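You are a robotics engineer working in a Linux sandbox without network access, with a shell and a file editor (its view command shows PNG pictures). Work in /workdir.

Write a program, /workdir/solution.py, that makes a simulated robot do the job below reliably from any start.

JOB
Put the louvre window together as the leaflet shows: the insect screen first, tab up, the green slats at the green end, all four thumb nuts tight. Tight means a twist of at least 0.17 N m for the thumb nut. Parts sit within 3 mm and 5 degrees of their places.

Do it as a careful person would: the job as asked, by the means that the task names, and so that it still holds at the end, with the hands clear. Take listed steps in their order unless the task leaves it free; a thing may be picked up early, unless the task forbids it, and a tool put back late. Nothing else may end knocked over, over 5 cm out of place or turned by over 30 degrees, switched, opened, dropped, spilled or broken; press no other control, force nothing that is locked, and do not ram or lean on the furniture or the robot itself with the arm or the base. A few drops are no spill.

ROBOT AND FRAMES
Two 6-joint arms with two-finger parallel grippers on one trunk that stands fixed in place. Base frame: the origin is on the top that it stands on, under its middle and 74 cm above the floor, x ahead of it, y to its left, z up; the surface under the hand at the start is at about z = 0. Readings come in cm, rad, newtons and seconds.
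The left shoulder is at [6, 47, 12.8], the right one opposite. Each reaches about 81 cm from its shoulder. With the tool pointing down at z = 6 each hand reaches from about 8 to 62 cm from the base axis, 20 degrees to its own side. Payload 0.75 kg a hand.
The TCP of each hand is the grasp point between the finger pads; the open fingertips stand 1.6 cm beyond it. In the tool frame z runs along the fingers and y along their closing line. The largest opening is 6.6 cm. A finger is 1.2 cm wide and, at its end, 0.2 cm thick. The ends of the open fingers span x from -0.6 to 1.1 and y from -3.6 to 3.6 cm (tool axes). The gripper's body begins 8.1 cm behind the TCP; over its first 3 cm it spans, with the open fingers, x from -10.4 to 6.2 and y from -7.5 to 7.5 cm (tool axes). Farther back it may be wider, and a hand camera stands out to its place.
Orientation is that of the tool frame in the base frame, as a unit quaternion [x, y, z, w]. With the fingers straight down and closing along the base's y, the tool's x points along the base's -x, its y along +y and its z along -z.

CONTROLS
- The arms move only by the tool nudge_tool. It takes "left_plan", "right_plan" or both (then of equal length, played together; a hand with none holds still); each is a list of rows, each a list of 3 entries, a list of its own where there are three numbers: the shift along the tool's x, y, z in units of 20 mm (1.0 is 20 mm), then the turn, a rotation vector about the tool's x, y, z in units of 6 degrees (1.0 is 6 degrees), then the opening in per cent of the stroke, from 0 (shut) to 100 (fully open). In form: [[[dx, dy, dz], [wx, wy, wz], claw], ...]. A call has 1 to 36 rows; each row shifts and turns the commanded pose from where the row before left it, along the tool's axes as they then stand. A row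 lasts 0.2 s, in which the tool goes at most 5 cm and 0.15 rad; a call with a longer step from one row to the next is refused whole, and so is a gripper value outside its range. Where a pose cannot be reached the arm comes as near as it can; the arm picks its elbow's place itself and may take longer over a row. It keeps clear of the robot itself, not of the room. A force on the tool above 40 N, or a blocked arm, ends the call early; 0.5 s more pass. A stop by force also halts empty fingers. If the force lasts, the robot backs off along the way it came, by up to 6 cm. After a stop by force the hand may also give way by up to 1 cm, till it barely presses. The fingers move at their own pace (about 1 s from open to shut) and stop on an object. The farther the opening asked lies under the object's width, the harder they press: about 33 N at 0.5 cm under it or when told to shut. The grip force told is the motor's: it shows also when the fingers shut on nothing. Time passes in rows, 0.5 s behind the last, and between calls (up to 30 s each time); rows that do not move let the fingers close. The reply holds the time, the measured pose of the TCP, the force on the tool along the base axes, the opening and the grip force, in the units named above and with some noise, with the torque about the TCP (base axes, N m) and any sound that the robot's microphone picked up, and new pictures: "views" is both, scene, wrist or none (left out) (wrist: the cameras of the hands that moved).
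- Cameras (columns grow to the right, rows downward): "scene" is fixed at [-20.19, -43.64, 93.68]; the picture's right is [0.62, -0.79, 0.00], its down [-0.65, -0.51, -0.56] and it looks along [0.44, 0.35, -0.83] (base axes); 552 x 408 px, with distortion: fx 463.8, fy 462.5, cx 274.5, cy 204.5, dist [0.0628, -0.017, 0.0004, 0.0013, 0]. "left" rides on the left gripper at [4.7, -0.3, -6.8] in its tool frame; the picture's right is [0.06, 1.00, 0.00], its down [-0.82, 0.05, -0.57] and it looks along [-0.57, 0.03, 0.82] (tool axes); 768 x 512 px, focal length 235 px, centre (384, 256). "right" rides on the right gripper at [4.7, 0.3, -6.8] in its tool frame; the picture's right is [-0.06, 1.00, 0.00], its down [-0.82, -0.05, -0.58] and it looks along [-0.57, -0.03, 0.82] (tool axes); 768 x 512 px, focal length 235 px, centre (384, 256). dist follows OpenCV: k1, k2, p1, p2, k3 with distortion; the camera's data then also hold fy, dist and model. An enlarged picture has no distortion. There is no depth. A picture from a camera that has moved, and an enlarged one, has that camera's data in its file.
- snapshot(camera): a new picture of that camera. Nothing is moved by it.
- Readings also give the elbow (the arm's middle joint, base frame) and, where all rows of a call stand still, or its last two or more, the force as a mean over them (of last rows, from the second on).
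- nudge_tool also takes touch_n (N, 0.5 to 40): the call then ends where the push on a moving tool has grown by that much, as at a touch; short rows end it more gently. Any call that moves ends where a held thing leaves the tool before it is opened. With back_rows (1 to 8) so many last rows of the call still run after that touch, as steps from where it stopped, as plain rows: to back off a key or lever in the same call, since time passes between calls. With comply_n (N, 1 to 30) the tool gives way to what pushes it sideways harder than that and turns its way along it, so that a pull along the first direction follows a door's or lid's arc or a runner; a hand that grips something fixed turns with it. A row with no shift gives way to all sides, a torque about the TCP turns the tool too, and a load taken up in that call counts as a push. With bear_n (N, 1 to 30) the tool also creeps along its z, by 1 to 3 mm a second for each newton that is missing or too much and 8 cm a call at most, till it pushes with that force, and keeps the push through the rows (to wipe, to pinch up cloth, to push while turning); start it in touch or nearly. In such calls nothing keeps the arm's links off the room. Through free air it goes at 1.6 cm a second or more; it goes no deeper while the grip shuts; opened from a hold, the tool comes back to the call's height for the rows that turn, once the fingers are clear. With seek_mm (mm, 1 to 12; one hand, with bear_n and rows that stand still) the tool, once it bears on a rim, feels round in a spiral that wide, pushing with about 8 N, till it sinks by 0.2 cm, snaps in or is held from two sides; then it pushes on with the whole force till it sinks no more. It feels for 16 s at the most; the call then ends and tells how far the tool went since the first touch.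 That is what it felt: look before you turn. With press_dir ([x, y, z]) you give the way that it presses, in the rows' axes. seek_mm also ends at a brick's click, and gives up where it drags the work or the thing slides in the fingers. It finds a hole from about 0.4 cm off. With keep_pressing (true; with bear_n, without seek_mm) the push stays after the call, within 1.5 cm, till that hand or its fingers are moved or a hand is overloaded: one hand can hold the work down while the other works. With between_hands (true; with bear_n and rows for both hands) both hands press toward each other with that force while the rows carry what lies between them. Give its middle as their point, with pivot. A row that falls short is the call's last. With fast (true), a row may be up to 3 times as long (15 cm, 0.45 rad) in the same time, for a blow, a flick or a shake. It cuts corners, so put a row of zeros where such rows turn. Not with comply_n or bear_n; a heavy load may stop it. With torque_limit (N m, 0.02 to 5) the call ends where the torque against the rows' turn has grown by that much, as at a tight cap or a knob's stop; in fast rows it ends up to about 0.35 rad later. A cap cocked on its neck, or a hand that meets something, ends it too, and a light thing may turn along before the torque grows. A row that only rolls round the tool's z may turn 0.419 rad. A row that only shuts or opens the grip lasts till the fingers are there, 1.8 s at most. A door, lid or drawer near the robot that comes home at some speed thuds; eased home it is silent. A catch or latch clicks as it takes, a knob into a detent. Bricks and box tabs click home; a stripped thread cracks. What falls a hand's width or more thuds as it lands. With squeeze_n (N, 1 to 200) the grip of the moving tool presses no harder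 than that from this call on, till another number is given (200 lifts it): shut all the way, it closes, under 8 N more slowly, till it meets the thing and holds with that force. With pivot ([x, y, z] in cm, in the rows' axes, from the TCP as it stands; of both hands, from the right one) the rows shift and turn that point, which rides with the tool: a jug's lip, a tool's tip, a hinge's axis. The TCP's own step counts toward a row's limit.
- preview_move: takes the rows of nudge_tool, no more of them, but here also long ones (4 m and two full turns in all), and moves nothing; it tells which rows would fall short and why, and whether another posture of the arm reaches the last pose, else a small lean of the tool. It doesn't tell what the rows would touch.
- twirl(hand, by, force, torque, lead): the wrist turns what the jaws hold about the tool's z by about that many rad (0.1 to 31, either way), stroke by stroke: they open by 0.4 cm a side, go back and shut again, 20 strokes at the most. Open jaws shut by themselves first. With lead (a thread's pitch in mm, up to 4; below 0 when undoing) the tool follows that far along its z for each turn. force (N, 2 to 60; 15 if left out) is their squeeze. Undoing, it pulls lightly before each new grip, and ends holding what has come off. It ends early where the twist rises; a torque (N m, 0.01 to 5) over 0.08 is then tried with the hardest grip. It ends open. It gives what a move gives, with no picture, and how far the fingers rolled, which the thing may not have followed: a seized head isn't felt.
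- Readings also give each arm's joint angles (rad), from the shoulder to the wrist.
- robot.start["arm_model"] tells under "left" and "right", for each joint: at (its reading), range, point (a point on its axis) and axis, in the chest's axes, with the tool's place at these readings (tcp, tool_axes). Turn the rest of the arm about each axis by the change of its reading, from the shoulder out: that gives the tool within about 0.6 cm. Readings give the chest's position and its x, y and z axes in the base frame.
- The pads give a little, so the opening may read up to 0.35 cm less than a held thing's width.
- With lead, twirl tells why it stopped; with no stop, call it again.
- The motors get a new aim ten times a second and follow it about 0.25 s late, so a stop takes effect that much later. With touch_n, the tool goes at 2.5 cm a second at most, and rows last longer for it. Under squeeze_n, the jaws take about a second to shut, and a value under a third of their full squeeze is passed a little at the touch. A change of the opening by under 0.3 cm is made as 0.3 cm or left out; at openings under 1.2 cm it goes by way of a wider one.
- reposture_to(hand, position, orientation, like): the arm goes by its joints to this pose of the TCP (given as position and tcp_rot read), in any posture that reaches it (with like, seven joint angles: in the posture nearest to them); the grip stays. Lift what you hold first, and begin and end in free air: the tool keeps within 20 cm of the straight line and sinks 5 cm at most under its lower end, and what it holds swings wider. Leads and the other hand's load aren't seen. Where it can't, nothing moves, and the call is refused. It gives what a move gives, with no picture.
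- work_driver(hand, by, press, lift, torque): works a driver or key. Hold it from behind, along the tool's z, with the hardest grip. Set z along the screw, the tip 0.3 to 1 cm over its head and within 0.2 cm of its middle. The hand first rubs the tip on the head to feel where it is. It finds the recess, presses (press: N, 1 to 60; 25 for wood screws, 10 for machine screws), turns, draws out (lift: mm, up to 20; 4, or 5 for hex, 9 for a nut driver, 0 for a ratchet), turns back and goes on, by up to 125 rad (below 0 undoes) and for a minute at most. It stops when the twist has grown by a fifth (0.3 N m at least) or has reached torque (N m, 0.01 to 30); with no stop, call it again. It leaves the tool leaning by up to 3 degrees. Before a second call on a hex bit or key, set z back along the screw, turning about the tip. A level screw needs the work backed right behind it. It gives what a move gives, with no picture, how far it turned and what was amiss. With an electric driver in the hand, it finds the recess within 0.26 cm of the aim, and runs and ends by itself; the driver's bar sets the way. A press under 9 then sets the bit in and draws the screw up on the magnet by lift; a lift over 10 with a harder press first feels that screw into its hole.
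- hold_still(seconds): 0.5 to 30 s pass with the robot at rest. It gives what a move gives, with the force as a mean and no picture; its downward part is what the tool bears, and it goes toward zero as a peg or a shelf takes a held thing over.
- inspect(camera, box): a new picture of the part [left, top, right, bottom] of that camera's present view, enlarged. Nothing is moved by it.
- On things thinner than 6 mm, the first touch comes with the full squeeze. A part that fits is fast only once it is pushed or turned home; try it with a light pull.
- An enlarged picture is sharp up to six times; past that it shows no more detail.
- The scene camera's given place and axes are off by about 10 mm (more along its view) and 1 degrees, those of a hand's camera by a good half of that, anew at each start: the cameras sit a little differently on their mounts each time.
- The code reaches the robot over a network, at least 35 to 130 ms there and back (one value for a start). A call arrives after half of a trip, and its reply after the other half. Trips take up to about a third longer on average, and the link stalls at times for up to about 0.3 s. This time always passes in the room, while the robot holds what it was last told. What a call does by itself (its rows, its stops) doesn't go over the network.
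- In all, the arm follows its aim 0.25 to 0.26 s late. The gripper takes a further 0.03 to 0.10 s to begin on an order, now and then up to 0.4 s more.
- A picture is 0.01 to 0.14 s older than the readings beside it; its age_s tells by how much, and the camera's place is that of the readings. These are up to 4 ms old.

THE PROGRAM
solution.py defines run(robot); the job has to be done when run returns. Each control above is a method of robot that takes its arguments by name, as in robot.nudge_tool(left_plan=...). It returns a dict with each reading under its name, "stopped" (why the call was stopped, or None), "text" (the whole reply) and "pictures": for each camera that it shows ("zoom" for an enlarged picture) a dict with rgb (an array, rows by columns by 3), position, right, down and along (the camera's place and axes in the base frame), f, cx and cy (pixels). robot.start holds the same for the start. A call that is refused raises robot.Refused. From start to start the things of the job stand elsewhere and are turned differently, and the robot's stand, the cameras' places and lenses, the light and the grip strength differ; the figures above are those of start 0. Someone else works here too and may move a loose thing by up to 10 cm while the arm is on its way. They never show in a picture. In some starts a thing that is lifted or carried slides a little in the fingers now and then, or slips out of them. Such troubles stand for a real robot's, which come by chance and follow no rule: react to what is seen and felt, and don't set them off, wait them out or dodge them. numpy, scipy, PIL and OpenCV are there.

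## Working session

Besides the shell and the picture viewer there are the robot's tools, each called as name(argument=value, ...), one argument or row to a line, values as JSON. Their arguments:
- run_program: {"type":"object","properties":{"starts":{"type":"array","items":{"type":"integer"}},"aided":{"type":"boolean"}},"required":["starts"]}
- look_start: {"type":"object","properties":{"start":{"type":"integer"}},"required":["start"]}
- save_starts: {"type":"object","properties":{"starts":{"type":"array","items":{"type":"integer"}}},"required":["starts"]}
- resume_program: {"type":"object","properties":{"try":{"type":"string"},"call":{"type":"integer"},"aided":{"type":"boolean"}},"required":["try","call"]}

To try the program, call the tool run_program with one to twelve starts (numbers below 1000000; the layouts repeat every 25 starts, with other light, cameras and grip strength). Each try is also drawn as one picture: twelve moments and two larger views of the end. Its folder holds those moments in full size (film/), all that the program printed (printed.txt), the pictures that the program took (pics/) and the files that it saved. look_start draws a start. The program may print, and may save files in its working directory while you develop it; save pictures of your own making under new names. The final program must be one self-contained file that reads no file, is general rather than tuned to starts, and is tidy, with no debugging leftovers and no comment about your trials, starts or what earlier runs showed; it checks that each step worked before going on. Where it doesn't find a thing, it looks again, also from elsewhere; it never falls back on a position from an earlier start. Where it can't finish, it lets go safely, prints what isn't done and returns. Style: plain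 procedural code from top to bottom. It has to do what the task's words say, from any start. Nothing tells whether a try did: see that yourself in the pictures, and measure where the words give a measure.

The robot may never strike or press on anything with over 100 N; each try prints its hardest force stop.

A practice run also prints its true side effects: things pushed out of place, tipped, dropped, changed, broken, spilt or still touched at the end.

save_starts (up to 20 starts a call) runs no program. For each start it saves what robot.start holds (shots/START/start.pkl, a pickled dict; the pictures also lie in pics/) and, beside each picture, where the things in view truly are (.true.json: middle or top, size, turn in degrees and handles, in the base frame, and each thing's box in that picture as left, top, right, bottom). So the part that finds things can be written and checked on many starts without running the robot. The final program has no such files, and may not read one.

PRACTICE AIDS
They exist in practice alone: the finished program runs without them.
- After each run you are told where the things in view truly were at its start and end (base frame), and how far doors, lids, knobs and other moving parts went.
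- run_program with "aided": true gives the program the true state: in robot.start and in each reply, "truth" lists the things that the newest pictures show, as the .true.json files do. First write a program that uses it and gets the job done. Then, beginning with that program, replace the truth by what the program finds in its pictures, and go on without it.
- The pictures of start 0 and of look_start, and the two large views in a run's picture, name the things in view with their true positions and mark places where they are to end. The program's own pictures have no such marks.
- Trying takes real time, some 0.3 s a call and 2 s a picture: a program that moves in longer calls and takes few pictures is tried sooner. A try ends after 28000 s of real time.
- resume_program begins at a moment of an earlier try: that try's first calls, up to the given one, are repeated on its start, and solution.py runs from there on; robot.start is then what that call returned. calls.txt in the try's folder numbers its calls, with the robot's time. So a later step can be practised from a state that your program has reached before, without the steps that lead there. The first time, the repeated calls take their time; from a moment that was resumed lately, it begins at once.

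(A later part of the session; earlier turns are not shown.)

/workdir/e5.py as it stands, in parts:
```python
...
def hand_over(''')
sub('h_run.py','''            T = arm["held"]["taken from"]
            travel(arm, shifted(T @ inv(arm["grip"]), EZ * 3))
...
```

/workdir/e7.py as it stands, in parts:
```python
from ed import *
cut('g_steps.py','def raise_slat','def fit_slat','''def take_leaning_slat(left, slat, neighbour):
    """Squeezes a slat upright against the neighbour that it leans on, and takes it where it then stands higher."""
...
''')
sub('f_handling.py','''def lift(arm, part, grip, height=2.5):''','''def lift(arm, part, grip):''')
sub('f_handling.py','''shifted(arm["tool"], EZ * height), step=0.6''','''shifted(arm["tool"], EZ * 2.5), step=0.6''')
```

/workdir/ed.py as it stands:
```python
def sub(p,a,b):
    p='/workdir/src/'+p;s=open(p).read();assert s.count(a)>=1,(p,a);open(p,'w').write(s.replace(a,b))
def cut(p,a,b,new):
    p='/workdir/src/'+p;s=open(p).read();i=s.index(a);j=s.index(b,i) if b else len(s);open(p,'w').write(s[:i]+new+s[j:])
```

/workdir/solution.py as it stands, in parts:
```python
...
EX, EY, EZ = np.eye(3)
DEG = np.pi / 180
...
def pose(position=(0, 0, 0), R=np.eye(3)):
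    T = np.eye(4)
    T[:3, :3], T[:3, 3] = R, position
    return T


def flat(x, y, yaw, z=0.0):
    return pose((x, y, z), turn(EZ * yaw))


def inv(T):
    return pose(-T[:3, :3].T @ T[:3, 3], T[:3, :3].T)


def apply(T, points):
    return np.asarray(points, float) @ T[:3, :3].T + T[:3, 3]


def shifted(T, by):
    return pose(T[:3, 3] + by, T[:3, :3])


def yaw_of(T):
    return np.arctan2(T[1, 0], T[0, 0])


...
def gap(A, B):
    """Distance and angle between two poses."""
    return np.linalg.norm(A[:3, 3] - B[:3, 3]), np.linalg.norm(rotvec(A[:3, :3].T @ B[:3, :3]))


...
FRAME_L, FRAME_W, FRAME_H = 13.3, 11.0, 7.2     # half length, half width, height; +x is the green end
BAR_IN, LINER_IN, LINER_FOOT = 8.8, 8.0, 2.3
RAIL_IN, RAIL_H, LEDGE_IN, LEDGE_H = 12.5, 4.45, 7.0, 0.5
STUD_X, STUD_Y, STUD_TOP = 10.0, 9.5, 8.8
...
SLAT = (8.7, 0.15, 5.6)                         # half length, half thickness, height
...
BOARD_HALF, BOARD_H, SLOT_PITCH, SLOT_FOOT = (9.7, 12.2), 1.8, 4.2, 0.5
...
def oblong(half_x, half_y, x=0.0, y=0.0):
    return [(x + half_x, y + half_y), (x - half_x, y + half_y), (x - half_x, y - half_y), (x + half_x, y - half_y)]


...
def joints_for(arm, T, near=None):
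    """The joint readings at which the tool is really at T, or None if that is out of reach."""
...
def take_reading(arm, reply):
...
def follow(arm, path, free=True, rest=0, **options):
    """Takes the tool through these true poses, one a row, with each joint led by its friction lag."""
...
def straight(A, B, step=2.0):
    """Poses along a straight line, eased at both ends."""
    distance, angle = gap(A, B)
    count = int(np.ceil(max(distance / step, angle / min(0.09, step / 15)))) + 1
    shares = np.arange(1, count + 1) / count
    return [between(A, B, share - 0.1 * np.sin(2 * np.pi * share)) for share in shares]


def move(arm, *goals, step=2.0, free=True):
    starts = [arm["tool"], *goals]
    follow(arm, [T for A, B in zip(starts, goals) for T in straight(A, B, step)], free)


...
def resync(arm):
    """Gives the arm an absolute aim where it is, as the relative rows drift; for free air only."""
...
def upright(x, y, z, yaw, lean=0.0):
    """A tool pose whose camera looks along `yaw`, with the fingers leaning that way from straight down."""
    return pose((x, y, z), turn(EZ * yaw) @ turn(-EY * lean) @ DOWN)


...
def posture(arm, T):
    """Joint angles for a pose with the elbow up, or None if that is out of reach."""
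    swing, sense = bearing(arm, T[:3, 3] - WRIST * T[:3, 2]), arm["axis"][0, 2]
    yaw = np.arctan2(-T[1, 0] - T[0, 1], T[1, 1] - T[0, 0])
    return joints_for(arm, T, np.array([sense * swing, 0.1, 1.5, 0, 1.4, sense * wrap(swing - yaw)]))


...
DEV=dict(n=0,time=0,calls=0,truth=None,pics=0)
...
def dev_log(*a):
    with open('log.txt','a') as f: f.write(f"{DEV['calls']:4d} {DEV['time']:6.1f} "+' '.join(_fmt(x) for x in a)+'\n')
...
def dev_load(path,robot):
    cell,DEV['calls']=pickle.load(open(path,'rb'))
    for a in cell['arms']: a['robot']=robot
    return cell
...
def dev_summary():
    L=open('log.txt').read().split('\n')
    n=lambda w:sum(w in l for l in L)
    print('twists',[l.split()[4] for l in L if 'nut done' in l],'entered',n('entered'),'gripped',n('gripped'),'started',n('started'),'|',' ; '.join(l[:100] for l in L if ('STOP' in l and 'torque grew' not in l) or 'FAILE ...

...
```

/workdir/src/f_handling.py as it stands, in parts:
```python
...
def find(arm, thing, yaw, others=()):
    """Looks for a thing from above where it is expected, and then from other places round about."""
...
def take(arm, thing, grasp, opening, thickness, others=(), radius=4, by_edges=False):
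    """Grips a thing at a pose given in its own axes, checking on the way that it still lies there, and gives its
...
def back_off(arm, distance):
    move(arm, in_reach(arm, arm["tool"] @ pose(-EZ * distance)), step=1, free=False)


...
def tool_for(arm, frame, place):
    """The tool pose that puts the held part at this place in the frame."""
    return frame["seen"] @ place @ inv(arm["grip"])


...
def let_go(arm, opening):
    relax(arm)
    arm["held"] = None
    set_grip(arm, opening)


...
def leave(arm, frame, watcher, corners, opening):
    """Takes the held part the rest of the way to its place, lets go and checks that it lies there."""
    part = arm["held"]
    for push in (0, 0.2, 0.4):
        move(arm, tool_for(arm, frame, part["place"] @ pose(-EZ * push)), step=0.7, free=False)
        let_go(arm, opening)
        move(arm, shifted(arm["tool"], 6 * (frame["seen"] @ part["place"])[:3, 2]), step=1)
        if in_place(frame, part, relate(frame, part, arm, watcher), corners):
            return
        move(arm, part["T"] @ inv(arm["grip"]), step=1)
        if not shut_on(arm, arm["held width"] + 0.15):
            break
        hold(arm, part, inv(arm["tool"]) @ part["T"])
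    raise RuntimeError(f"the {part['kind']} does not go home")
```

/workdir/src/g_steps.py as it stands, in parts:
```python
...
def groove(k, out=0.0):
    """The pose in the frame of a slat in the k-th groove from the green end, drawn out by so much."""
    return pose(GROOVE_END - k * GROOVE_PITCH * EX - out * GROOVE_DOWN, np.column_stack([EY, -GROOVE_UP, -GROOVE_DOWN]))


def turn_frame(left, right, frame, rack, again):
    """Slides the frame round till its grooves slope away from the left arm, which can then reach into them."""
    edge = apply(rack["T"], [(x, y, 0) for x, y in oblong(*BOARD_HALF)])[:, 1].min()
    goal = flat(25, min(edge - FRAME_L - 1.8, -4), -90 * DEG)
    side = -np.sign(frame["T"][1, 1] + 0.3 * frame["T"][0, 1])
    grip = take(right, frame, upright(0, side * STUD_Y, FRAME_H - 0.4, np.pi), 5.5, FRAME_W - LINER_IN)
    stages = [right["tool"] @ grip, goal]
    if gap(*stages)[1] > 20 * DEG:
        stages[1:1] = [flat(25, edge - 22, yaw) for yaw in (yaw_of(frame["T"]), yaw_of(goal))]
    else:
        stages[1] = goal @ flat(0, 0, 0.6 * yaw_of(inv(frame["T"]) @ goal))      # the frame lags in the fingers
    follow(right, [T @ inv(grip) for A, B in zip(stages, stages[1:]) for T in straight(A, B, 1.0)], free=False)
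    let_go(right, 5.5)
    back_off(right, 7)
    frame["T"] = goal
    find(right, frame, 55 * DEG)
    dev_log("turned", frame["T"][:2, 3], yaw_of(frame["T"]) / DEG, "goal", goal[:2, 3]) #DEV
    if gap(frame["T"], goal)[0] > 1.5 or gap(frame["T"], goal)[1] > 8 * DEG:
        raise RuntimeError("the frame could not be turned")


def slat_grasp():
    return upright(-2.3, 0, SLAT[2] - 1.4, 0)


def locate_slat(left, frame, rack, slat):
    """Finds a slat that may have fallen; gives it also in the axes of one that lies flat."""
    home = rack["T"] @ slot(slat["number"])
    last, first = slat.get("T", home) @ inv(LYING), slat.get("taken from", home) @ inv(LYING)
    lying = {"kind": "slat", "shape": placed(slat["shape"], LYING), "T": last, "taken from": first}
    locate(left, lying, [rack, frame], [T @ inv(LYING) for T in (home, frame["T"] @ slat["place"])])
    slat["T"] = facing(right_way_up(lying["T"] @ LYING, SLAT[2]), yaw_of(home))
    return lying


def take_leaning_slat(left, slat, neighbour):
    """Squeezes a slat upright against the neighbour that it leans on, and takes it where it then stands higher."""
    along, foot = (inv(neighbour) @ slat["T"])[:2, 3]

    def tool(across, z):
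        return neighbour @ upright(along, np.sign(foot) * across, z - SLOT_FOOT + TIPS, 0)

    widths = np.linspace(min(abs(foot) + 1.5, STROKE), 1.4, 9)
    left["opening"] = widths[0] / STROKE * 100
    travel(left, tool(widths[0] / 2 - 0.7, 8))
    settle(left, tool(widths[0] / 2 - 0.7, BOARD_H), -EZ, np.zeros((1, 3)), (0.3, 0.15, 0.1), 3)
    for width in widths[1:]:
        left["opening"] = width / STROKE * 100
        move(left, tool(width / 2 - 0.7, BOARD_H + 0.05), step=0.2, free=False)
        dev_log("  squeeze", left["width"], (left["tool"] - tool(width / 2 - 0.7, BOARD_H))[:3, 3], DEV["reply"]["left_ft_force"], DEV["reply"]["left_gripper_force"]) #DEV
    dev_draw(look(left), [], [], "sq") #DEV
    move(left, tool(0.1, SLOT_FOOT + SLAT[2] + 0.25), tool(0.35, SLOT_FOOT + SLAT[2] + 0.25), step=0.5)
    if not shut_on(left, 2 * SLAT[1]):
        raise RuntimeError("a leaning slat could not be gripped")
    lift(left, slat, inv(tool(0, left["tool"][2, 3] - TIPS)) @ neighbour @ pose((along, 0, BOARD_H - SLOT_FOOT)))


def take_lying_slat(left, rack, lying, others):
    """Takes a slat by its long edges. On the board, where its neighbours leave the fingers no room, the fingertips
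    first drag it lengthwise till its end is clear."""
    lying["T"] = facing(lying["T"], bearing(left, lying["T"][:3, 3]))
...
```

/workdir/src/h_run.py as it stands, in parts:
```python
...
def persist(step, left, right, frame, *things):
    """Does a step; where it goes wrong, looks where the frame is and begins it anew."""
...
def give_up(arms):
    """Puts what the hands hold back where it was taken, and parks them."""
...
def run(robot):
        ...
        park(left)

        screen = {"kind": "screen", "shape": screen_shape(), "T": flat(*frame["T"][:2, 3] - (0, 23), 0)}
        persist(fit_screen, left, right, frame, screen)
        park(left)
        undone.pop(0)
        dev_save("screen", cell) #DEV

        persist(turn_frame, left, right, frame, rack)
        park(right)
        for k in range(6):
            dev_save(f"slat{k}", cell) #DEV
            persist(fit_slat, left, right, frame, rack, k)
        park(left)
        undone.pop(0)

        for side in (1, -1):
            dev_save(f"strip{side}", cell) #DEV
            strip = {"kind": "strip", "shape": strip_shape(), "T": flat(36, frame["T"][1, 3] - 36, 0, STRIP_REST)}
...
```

```bash
cd /workdir && cat x16.py; echo ------; cat x18.py; echo -----; grep -n "SAVED" runs/065_start15/log.txt runs/065_start90/log.txt; grep -n "def inside" -A6 src/*.py; cat build.py; for f in runs/06[2345]_start*/log.txt; do echo $f $(grep turned $f | head -1 | cut -c12-); done
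```

```text
def run(robot):
    cell=dev_load('/workdir/runs/056_start66/state_nut3.pkl',robot)
    (left,right),frame,rack=cell['arms'],cell['frame'],cell['rack']
    DEV['calls']=693
    for a in (left,right): take_reading(a,robot.start);resync(a)
    nut={"T":flat(15.9,4.6,0,8),"taken from":flat(36.7,20.9,0,1.8)}
    first=[1]
    def step(*a,again):
        if not again: raise RuntimeError('test')
        return fit_nut(*a,again=again)
    try: persist(step, left, right, frame, rack, nut, (-STUD_X,-STUD_Y))
    except RuntimeError as e: dev_log('FAILED',e); give_up(cell['arms'])
    dev_summary()
------
SEED=5;FAR=0.2;KINDS=dict(slat=0.5)
_lift=lift
DROPPED=set();RNG=[]
def lift(arm,part,grip):
    _lift(arm,part,grip)
    if not RNG: RNG.append(np.random.default_rng(SEED+int(abs(part['T'][0,3])*1000)))
    rng=RNG[0]
    if id(part) in DROPPED or part['kind'] not in KINDS: return
    DROPPED.add(id(part));DEV.setdefault('keep',[]).append(part)
    if rng.uniform()>KINDS[part['kind']]: return
    h=rng.uniform(2,9);side=rng.normal(size=3)*(0.12,0.12,0)*(1+h/4)
    T=in_reach(arm,shifted(arm['tool'],EZ*h+side))@pose(R=turn(rng.normal(size=3)*1.5*DEG))
    if rng.uniform()<FAR:
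        T=in_reach(arm,shifted(T,EZ*(15-T[2,3])));move(arm,T)
        T=in_reach(arm,shifted(T,unit((np.array([25,-6,15])-T[:3,3]))*rng.uniform(2,14)))
    move(arm,T)
    arm['held']=None;w=arm['width']
    set_grip(arm,w+1.2);set_grip(arm,0)
    part['T']=arm['tool']@arm['grip']
    look(arm)
    ts=[t for t in DEV['truth'] if part['kind'] in t['name'] and 'board' not in t['name'] and 'rest' not in t['name'] and 'cover nut' not in t['name']]
    t=min(ts,key=lambda t:np.hypot(*(np.array(t['centre'][:2])-T[:2,3]))-10*(t['tilt']>8 and t['centre'][1]>9 and part['kind']=='slat')) if ts else None
    dev_log('NOTE DROP',part['kind'],T[:3,3].round(0),t and (t['centre'],t['yaw'],t['tilt'],t['foot_top_z']))
    raise RuntimeError('dropped')
def dev_summary():
    for l in open('log.txt').read().split('\n'):
        if ('STOP' in l and 'torque grew' not in l) or 'FAILED' in l or ('NOTE' in l and 'retry dropped' not in l and 'located' not in l): print(l[:4]+l[11:120].replace('.00','').replace('NOTE ',''))
-----
runs/065_start15/log.txt:20:  42  106.5 SAVED cal
runs/065_start15/log.txt:39:  78  180.0 SAVED screen
runs/065_start15/log.txt:48:  96  221.2 SAVED slat0
runs/065_start90/log.txt:20:  42  104.4 SAVED cal
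runs/065_start90/log.txt:41:  77  173.2 SAVED screen
runs/065_start90/log.txt:49:  94  211.1 SAVED slat0
src/c_vision.py:44:def inside(point, things):
src/c_vision.py-45-    """Whether a point lies within the outer bounds of one of these things."""
src/c_vision.py-46-    return any(((apply(into, point) > boxes.min((0, 1))) & (apply(into, point) < boxes.max((0, 1)))).all()
src/c_vision.py-47-               for into, boxes in solids(things))
src/c_vision.py-48-
src/c_vision.py-49-
src/c_vision.py-50-def first_hit(eye, rays, things):
import glob,sys,re
final=len(sys.argv)>1 and sys.argv[1]=='final'
parts=[open(f).read() for f in sorted(glob.glob('/workdir/src/[a-y]_*.py'))]
s=''.join(parts)
if final:
    s='\n'.join(l for l in s.split('\n') if '#DEV' not in l)
else:
    s+='\n\n'+open('/workdir/devkit.py').read()
    if len(sys.argv)>1: s+='\n\n'+open(sys.argv[1]).read()
open('/workdir/solution.py','w').write(s)
compile(s,'solution.py','exec')
runs/062_start102/log.txt turned [25.03 -3.74] -82.97 goal [25.00 -4.00]
runs/062_start103/log.txt turned [25.20 -8.90] -86.51 goal [25.00 -7.99]
runs/062_start114/log.txt turned [25.62 -3.75] -96.79 goal [25.00 -4.00]
runs/062_start139/log.txt turned [25.59 -3.99] -95.78 goal [25.00 -4.00]
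runs/062_start141/log.txt turned [24.85 -4.20] -87.05 goal [25.00 -4.00]
runs/062_start145/log.txt turned [24.97 -5.08] -87.06 goal [25.00 -4.66]
runs/062_start151/log.txt turned [25.06 -11.14] -89.57 goal [25.00 -10.35]
runs/062_start153/log.txt turned [25.13 -8.61] -85.35 goal [25.00 -7.93]
runs/062_start155/log.txt turned [25.13 -6.07] -88.19 goal [25.00 -5.38]
runs/062_start158/log.txt turned [25.13 -6.48] -92.17 goal [25.00 -5.35]
runs/062_start160/log.txt turned [25.06 -8.95] -86.01 goal [25.00 -8.78]
runs/062_start63/log.txt turned [25.58 -7.31] -91.61 goal [25.00 -6.31]
runs/065_start115/log.txt turned [24.92 -13.15] -77.92 goal [25.00 -13.88]
runs/065_start15/log.txt turned [24.93 -14.67] -89.37 goal [25.00 -13.89]
runs/065_start40/log.txt turned [24.95 -14.09] -85.64 goal [25.00 -13.93]
runs/065_start42/log.txt turned [25.05 -4.87] -84.07 goal [25.00 -4.99]
runs/065_start43/log.txt turned [25.02 -5.73] -91.13 goal [25.00 -4.73]
runs/065_start44/log.txt turned [25.05 -5.03] -90.18 goal [25.00 -4.16]
runs/065_start46/log.txt turned [25.19 -9.35] -81.76 goal [25.00 -9.65]
runs/065_start47/log.txt turned [25.72 -3.66] -99.17 goal [25.00 -4.05]
runs/065_start48/log.txt turned [25.18 -3.84] -81.45 goal [25.00 -4.00]
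runs/065_start65/log.txt turned [25.03 -14.37] -87.98 goal [25.00 -13.87]
runs/065_start71/log.txt turned [25.15 -10.09] -86.52 goal [25.00 -9.70]
runs/065_start90/log.txt turned [25.04 -14.57] -90.18 goal [25.00 -13.87]
```

```bash
cd /workdir && cp -r src src_bak6 && cat > e8.py <<'EOF'
from ed import *
cut('g_steps.py','def turn_frame(','def locate_slat(','''def slat_grasp():
    return upright(-2.3, 0, SLAT[2] - 1.4, 0)


def slide_frame(arm, frame, grip, *stages):
    """Slides the gripped frame through these poses, lets go and looks where it stands."""
    tools = [arm["tool"], *[T @ inv(grip) for T in stages]]
    follow(arm, [T for A, B in zip(tools, tools[1:]) for T in straight(A, B, 1.0)], free=False)
    let_go(arm, arm["width"] + 2.5)
    back_off(arm, 7)
    frame["T"] = stages[-1]
    find(arm, frame, 55 * DEG)
    dev_log("turned", frame["T"][:2, 3], yaw_of(frame["T"]) / DEG, "goal", stages[-1][:2, 3], yaw_of(stages[-1]) / DEG) #DEV


def turn_frame(left, right, frame, rack, again):
    """Slides the frame round till its grooves slope away from the left arm, which can then reach into them."""
    edge = apply(rack["T"], [(x, y, 0) for x, y in oblong(*BOARD_HALF)])[:, 1].min()
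    goal = flat(25, min(edge - FRAME_L - 1.8, -4), -90 * DEG)
    side = -np.sign(frame["T"][1, 1] + 0.3 * frame["T"][0, 1])
    grip = take(right, frame, upright(0, side * STUD_Y, FRAME_H - 0.4, np.pi), 5.5, FRAME_W - LINER_IN)
    if gap(frame["T"], goal)[1] > 20 * DEG:
        slide_frame(right, frame, grip, *[flat(25, edge - 22, yaw_of(T)) for T in (frame["T"], goal)], goal)
    else:
        slide_frame(right, frame, grip, goal @ flat(0, 0, 0.6 * yaw_of(inv(frame["T"]) @ goal)))    # the frame lags
    if gap(frame["T"], goal)[0] > 2.5 or gap(frame["T"], goal)[1] > 10 * DEG:
        raise RuntimeError("the frame could not be turned")


def close_up_frame(left, right, frame, rack, again):
    """Where the left hand has little reach to spare in the farthest groove, pushes the frame up to the board."""
    if posture(left, frame["T"] @ groove(0, -3) @ slat_grasp()) is None:
        grip = take(right, frame, upright(RAIL_IN + 0.4, 0, RAIL_H - 0.2, 90 * DEG), 3.5, FRAME_L - RAIL_IN)
        corners = apply(inv(rack["T"]) @ frame["T"], [(x, y, 0) for x, y in oblong(FRAME_L, FRAME_W)])
        room = np.abs(corners[:, 0]).min() - BOARD_HALF[0]
        slide_frame(right, frame, grip, shifted(right["tool"] @ grip, EY * room))


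''')
sub('h_run.py','''        persist(turn_frame, left, right, frame, rack)
''','''        persist(turn_frame, left, right, frame, rack)
        persist(close_up_frame, left, right, frame, rack)
''')
sub('f_handling.py','''    """Takes the held part the rest of the way to its place, lets go and checks that it lies there."""
    part = arm["held"]
    for push in (0, 0.2, 0.4):
        move(arm, tool_for(arm, frame, part["place"] @ pose(-EZ * push)), step=0.7, free=False)
''','''    """Takes the held part on to its place, as far as the arm reaches, lets go and checks that it lies there."""
    part = arm["held"]
    for push in (0, 0.2, 0.4):
        path = straight(arm["tool"], tool_for(arm, frame, part["place"] @ pose(-EZ * push)), 0.7)
        follow(arm, [T for T in path if joints_for(arm, T) is not None], free=False, rest=1)
        dev_log("reached", (inv(part["place"]) @ inv(frame["seen"]) @ part["T"])[:3, 3]) #DEV
''')
EOF
python3 e8.py && cat > x19.py <<'EOF'
def run(robot):
    cell=dev_load('/workdir/runs/065_start15/state_slat0.pkl',robot)
    (left,right),frame,rack=cell['arms'],cell['frame'],cell['rack']
    for a in (left,right): take_reading(a,robot.start);resync(a)
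    left['range'][2,0]=0.62
    try: persist(fit_slat, left, right, frame, rack, 0)
    except RuntimeError as e: dev_log('FAILED',e); give_up(cell['arms'])
    dev_summary()
    print(open('log.txt').read()[-2500:])
EOF
python3 build.py x19.py; sed -n '/^def slat_grasp/,/^def locate_slat/p' src/g_steps.py | head -12; grep -c "def slat_grasp" solution.py
```

```text
def slat_grasp():
    return upright(-2.3, 0, SLAT[2] - 1.4, 0)


def slide_frame(arm, frame, grip, *stages):
    """Slides the gripped frame through these poses, lets go and looks where it stands."""
    tools = [arm["tool"], *[T @ inv(grip) for T in stages]]
    follow(arm, [T for A, B in zip(tools, tools[1:]) for T in straight(A, B, 1.0)], free=False)
    let_go(arm, arm["width"] + 2.5)
    back_off(arm, 7)
    frame["T"] = stages[-1]
    find(arm, frame, 55 * DEG)
1
```

resume_program(
  try="065_start15",
  call=96,
)

```text
start 15: the program ran to its end; ended at 490 s after 124 calls; force stops 0; side effects: none; picture: runs/066_start15/film.png
truly, at the start (base frame, cm): louvre frame middle [32.4, -13.3, 4.4], turned -89.0 degrees; insect screen middle [35.4, -34.2, 1.0], turned -88.0 degrees; white slat middle [22.2, 11.1, 3.3], turned -87.0 degrees; white slat middle [30.6, 11.5, 3.3], turned -87.0 degrees; white slat middle [34.8, 11.8, 3.3], turned -87.0 degrees; white slat middle [43.2, 12.2, 3.3], turned -87.0 degrees; green slat middle [26.4, 11.3, 3.3], turned -87.0 degrees; green slat middle [39.0, 12.0, 3.3], turned -87.0 degrees; cover strip middle [31.3, -47.3, 1.6], turned -89.0 degrees; cover strip middle [31.4, -53.5, 1.6], turned -89.0 degrees; thumb nut middle [12.2, 28.2, 0.8], turned 116.0 degrees; thumb nut middle [21.8, 29.6, 0.8], turned -43.0 degrees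; thumb nut middle [31.7, 27.7, 0.8], turned -63.0 degrees; slat board middle [32.7, 11.7, 0.9], turned -87.0 degrees; leaflet middle [63.3, -26.2, 13.3], turned -97.0 degrees; corroded impeller middle [26.0, 38.0, 1.2], turned -70.0 degrees
truly, at the end (base frame, cm): louvre frame middle [24.8, -14.7, 4.4], turned -179.0 degrees; insect screen middle [24.9, -14.8, 1.5], turned -179.0 degrees; white slat middle [22.3, 11.1, 3.3], turned -87.0 degrees; white slat middle [30.6, 11.5, 3.3], turned -87.0 degrees; white slat middle [34.8, 11.8, 3.3], turned -87.0 degrees; white slat middle [43.2, 12.2, 3.3], turned -87.0 degrees; green slat middle [24.9, -24.4, 4.8], turned 1.0 degrees; green slat middle [39.0, 12.0, 3.3], turned -87.0 degrees; cover strip middle [31.3, -47.3, 1.6], turned -89.0 degrees; cover strip middle [31.4, -53.5, 1.6], turned -89.0 degrees; thumb nut middle [12.2, 28.2, 0.8], turned 116.0 degrees; thumb nut middle [21.8, 29.6, 0.8], turned -43.0 degrees; thumb nut middle [31.7, 27.7, 0.8], turned -63.0 degrees; thumb nut middle [57.0, 28.8, 0.8], turned -72.0 degrees; corroded impeller middle [26.0, 38.0, 1.2], turned -70.0 degrees; pump cover middle [24.0, 57.0, 16.6], turned -90.0 degrees
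 425.9 spot rack 184.25 ((0.91 335 [32.90 11.63] -86.87) (0.91 335 [32.91 11.59] -86.93) (0.91 335 [32.91 11.58] -86.95))
 198  438.0   locate (0.81 155) [25.11 -25.28 4.15] [-131.12 -1.23 0.39] 
 198  438.0   locate (0.78 169) [26.11 -24.73 4.32] [48.86 -1.78 5.01] 
 198  438.0   locate (0.79 158) [24.77 -24.66 4.44] [48.91 -1.37 4.27] 
 198  438.0   locate (0.74 177) [25.90 -24.61 4.48] [48.89 -2.20 5.85] 
 198  438.0   locate (0.82 159) [26.26 -24.92 4.07] [48.76 -1.76 5.04] 
 198  438.0   locate (0.80 154) [25.23 -24.73 4.32] [48.87 -2.43 6.33] 
 198  438.0   locate (0.80 155) [27.40 -24.75 4.27] [48.80 -2.05 5.63] 
 198  438.0   locate (0.79 166) [26.17 -24.79 4.23] [48.77 -2.52 6.48] 
 198  438.0   locate (0.82 159) [26.26 -24.98 4.01] [48.77 -1.36 4.23] 
 198  438.0   locate (0.74 169) [24.41 -24.61 4.50] [48.90 -2.30 5.99] 
 198  438.0   locate (0.77 157) [24.90 -24.73 4.34] [48.85 -2.70 6.88] 
 198  438.0   locate (0.80 153) [27.61 -24.76 4.25] [48.80 -2.16 5.82] 
 198  438.0   locate (0.76 79) [24.91 -25.53 2.43] [66.58 0.40 1.11] 
 198  438.0 NOTE located slat (0.82 159) [26.26 -24.98 4.01] [48.77 -1.36 4.23]
 198  438.0 left slat [18.35 0.09 1.56]
 198  438.0 NOTE retry the left hand has no way to [ 26.3 -29.6   8.1]
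 205  455.8 spot frame 287.65 ((0.62 524 [25.00 -14.73] -89.32) (0.62 524 [24.99 -14.72] -89.33) (0.49 500 [24.90 -10.72] -89.41))
 210  465.6 spot rack 185.35 ((0.91 335 [32.89 11.58] -86.86) (0.91 335 [32.87 11.58] -86.88) (0.91 335 [32.86 11.63] -86.80))
 216  477.7   locate (0.80 155) [25.14 -25.12 4.34] [-131.29 -1.70 0.05] 
 216  477.7   locate (0.79 170) [26.11 -24.70 4.35] [48.69 -1.70 4.72] 
 216  477.7   locate (0.81 158) [25.30 -24.91 4.14] [1.21 -74.20 163.94] 
 216  477.7   locate (0.74 171) [24.33 -24.78 4.32] [-0.83 74.03 -163.65] 
 216  477.7   locate (0.88 122) [25.78 -25.34 3.58] [48.50 0.20 1.12] 
 216  477.7   locate (0.80 171) [25.90 -24.97 4.05] [-1.05 74.15 -163.96] 
 216  477.7   locate (0.73 176) [25.93 -24.39 4.73] [48.66 -3.24 7.83] 
 216  477.7   locate (0.74 169) [24.09 -24.74 4.37] [-0.05 73.64 -162.77] 
 216  477.7   locate (0.75 164) [25.15 -24.49 4.62] [48.70 -2.95 7.23] 
 216  477.7   locate (0.80 148) [25.25 -24.90 4.11] [48.60 -2.49 6.33] 
 216  477.7 NOTE located slat (0.80 171) [25.90 -24.97 4.05] [-1.05 74.15 -163.96]
 216  477.7 left slat [0.81 0.10 1.04]
 216  477.7 NOTE retry the left hand has no way to [ 26.  -29.6   8.1]
 216  477.7 FAILED the left hand has no way to [ 26.  -29.6   8.1]
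```

```bash
cd /workdir && head -42 runs/066_start15/log.txt | cut -c1-220; ls runs/066_start15/o | grep jpg | head -30
```

```text
 101  229.6 spot rack 108.35 ((0.79 184 [32.84 11.55] -86.75) (0.79 184 [32.83 11.52] -86.78) (0.82 120 [32.61 15.19] -86.95))
 102  232.9   settle [0.10 0.07 0.11] [-0.46 0.23 3.80 1.78 -1.01 0.15]
 103  235.5   settle [0.03 0.09 0.18] [2.46 4.71 -0.35 -0.43 -0.78 1.40]
 104  238.2   settle [0.05 0.00 0.05] [0.46 1.41 -0.39 0.46 -1.85 1.77]
 106  239.8 spot rack 46.20 ((0.61 87 [32.82 11.58] -86.88))
 106  239.8 gripped rack [-0.08 0.03 0.05]
 107  241.2   width 0.23
 113  257.2 relate slat ((0.65 575) (0.76 156)) off place [0.24 0.43 8.74] [1.21 0.10 0.10] grip [-2.26 0.02 4.11] [-0.08 -0.16 -0.24] frame [24.98 -14.73 -0.04] [-0.35 -0.36 -89.22]
 114  260.2   settle [0.03 0.32 0.15] [0.24 1.20 4.35 -1.88 0.88 3.90]
 115  262.8   settle [0.03 0.09 0.11] [-0.44 4.35 -5.30 -0.46 3.16 3.23]
 118  267.2 relate slat ((0.65 504) (0.72 153)) off place [-0.09 0.10 4.84] [0.16 -0.31 -0.00] grip [-2.27 0.03 4.16] [-0.03 0.07 -0.01] frame [24.96 -14.76 -0.11] [-0.56 -0.57 -89.22]
 118  267.2 entered slat [0.95 1.04] (-2.50 7.10 -1.10)
 119  269.0 reached [-0.09 0.11 3.46]
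 123  273.8 relate slat ((0.66 711) (0.24 193)) off place [0.01 -0.02 3.38] [0.91 -0.99 -0.08] grip [-2.26 0.36 10.66] [-0.64 0.51 0.02] frame [24.95 -14.76 -0.10] [-0.58 -0.49 -89.26]
 123  273.8 relate slat ((0.65 757) (0.41 177)) off place [0.02 0.03 1.18] [0.25 0.25 -0.00] grip [-2.24 0.43 12.86] [0.01 -0.74 -0.06] frame [24.95 -14.76 -0.10] [-0.58 -0.48 -89.26]
 123  273.8 relate slat ((0.66 717) (0.23 193)) off place [-0.07 -0.02 3.36] [0.97 6.51 0.23] grip [-2.18 0.37 10.69] [-0.70 -7.00 -0.27] frame [24.95 -14.76 -0.10] [-0.58 -0.49 -89.26]
 123  273.8 relate slat ((0.67 724) (0.26 204)) off place [0.25 -0.04 3.33] [0.69 -15.16 -0.65] grip [-2.50 0.35 10.71] [-0.43 14.67 0.56] frame [24.95 -14.76 -0.10] [-0.58 -0.48 -89.26]
 123  273.8 NOTE retry the slat is not where it should be
 133  297.5 spot frame 287.65 ((0.62 524 [24.94 -14.84] -89.25) (0.62 524 [24.95 -14.77] -89.31) (0.62 524 [24.93 -14.76] -89.33))
 138  307.3 spot rack 184.80 ((0.92 336 [32.90 11.56] -86.92) (0.92 336 [32.90 11.56] -86.95) (0.92 336 [32.89 11.60] -86.86))
 144  319.3   locate (0.84 154) [25.07 -25.05 4.42] [-130.76 -0.62 0.62] 
 144  319.3   locate (0.84 158) [24.54 -24.78 4.28] [-1.14 74.99 -163.57] 
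 144  319.3   locate (0.83 155) [25.33 -24.96 4.00] [49.19 -1.88 5.06] 
 144  319.3   locate (0.79 174) [24.33 -24.65 4.46] [1.25 -74.95 163.50] 
 144  319.3   locate (0.79 171) [24.29 -25.06 3.91] [49.20 -0.47 2.30] 
 144  319.3   locate (0.79 171) [24.40 -25.09 3.87] [49.20 -0.50 2.32] 
 144  319.3   locate (0.83 158) [25.10 -24.55 4.55] [49.29 -0.66 2.76] 
 144  319.3   locate (0.83 153) [24.67 -25.09 3.84] [49.15 -2.24 5.75] 
 144  319.3   locate (0.79 159) [24.84 -24.73 4.29] [49.17 -3.47 8.16] 
 144  319.3   locate (0.81 130) [26.71 -28.13 1.97] [1.47 24.70 -176.31] 
 144  319.3   locate (0.79 120) [23.41 -27.91 2.29] [-0.59 26.00 -177.49] 
 144  319.3   locate (0.82 159) [27.53 -24.58 4.47] [49.23 -1.26 3.89] 
 144  319.3   locate (0.83 155) [25.31 -24.91 4.06] [49.19 -2.42 6.10] 
 144  319.3 NOTE located slat (0.84 158) [24.54 -24.78 4.28] [-1.14 74.99 -163.57]
 144  319.3 left slat [0.50 0.16 0.67]
 144  319.3 NOTE retry the left hand cannot reach [ 24.5 -26.7   9.6]
 151  336.8 spot frame 288.20 ((0.63 527 [24.98 -14.73] -89.28) (0.63 527 [24.96 -14.73] -89.25) (0.49 503 [24.88 -10.70] -89.37))
 156  346.6 spot rack 185.90 ((0.92 337 [32.90 11.61] -86.75) (0.92 337 [32.91 11.58] -86.82) (0.92 337 [32.91 11.58] -86.84))
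 162  358.7   locate (0.83 154) [25.10 -24.59 4.98] [-130.06 -1.09 0.29] 
 162  358.7   locate (0.82 166) [25.76 -24.22 4.94] [49.95 -0.84 2.93] 
 162  358.7   locate (0.82 157) [25.45 -24.26 4.89] [49.97 -0.64 2.53] 
 162  358.7   locate (0.83 158) [24.48 -24.31 4.85] [49.95 -0.94 3.10] 
0101_1.jpg
0106_2.jpg
0113_3.jpg
0118_4.jpg
0123_5.jpg
0133_6.jpg
0138_7.jpg
0144_8loc.jpg
0151_9.jpg
0156_0.jpg
0162_1loc.jpg
0169_2.jpg
0174_3.jpg
0180_4loc.jpg
0187_5.jpg
0192_6.jpg
0198_7loc.jpg
0205_8.jpg
0210_9.jpg
0216_0loc.jpg
```

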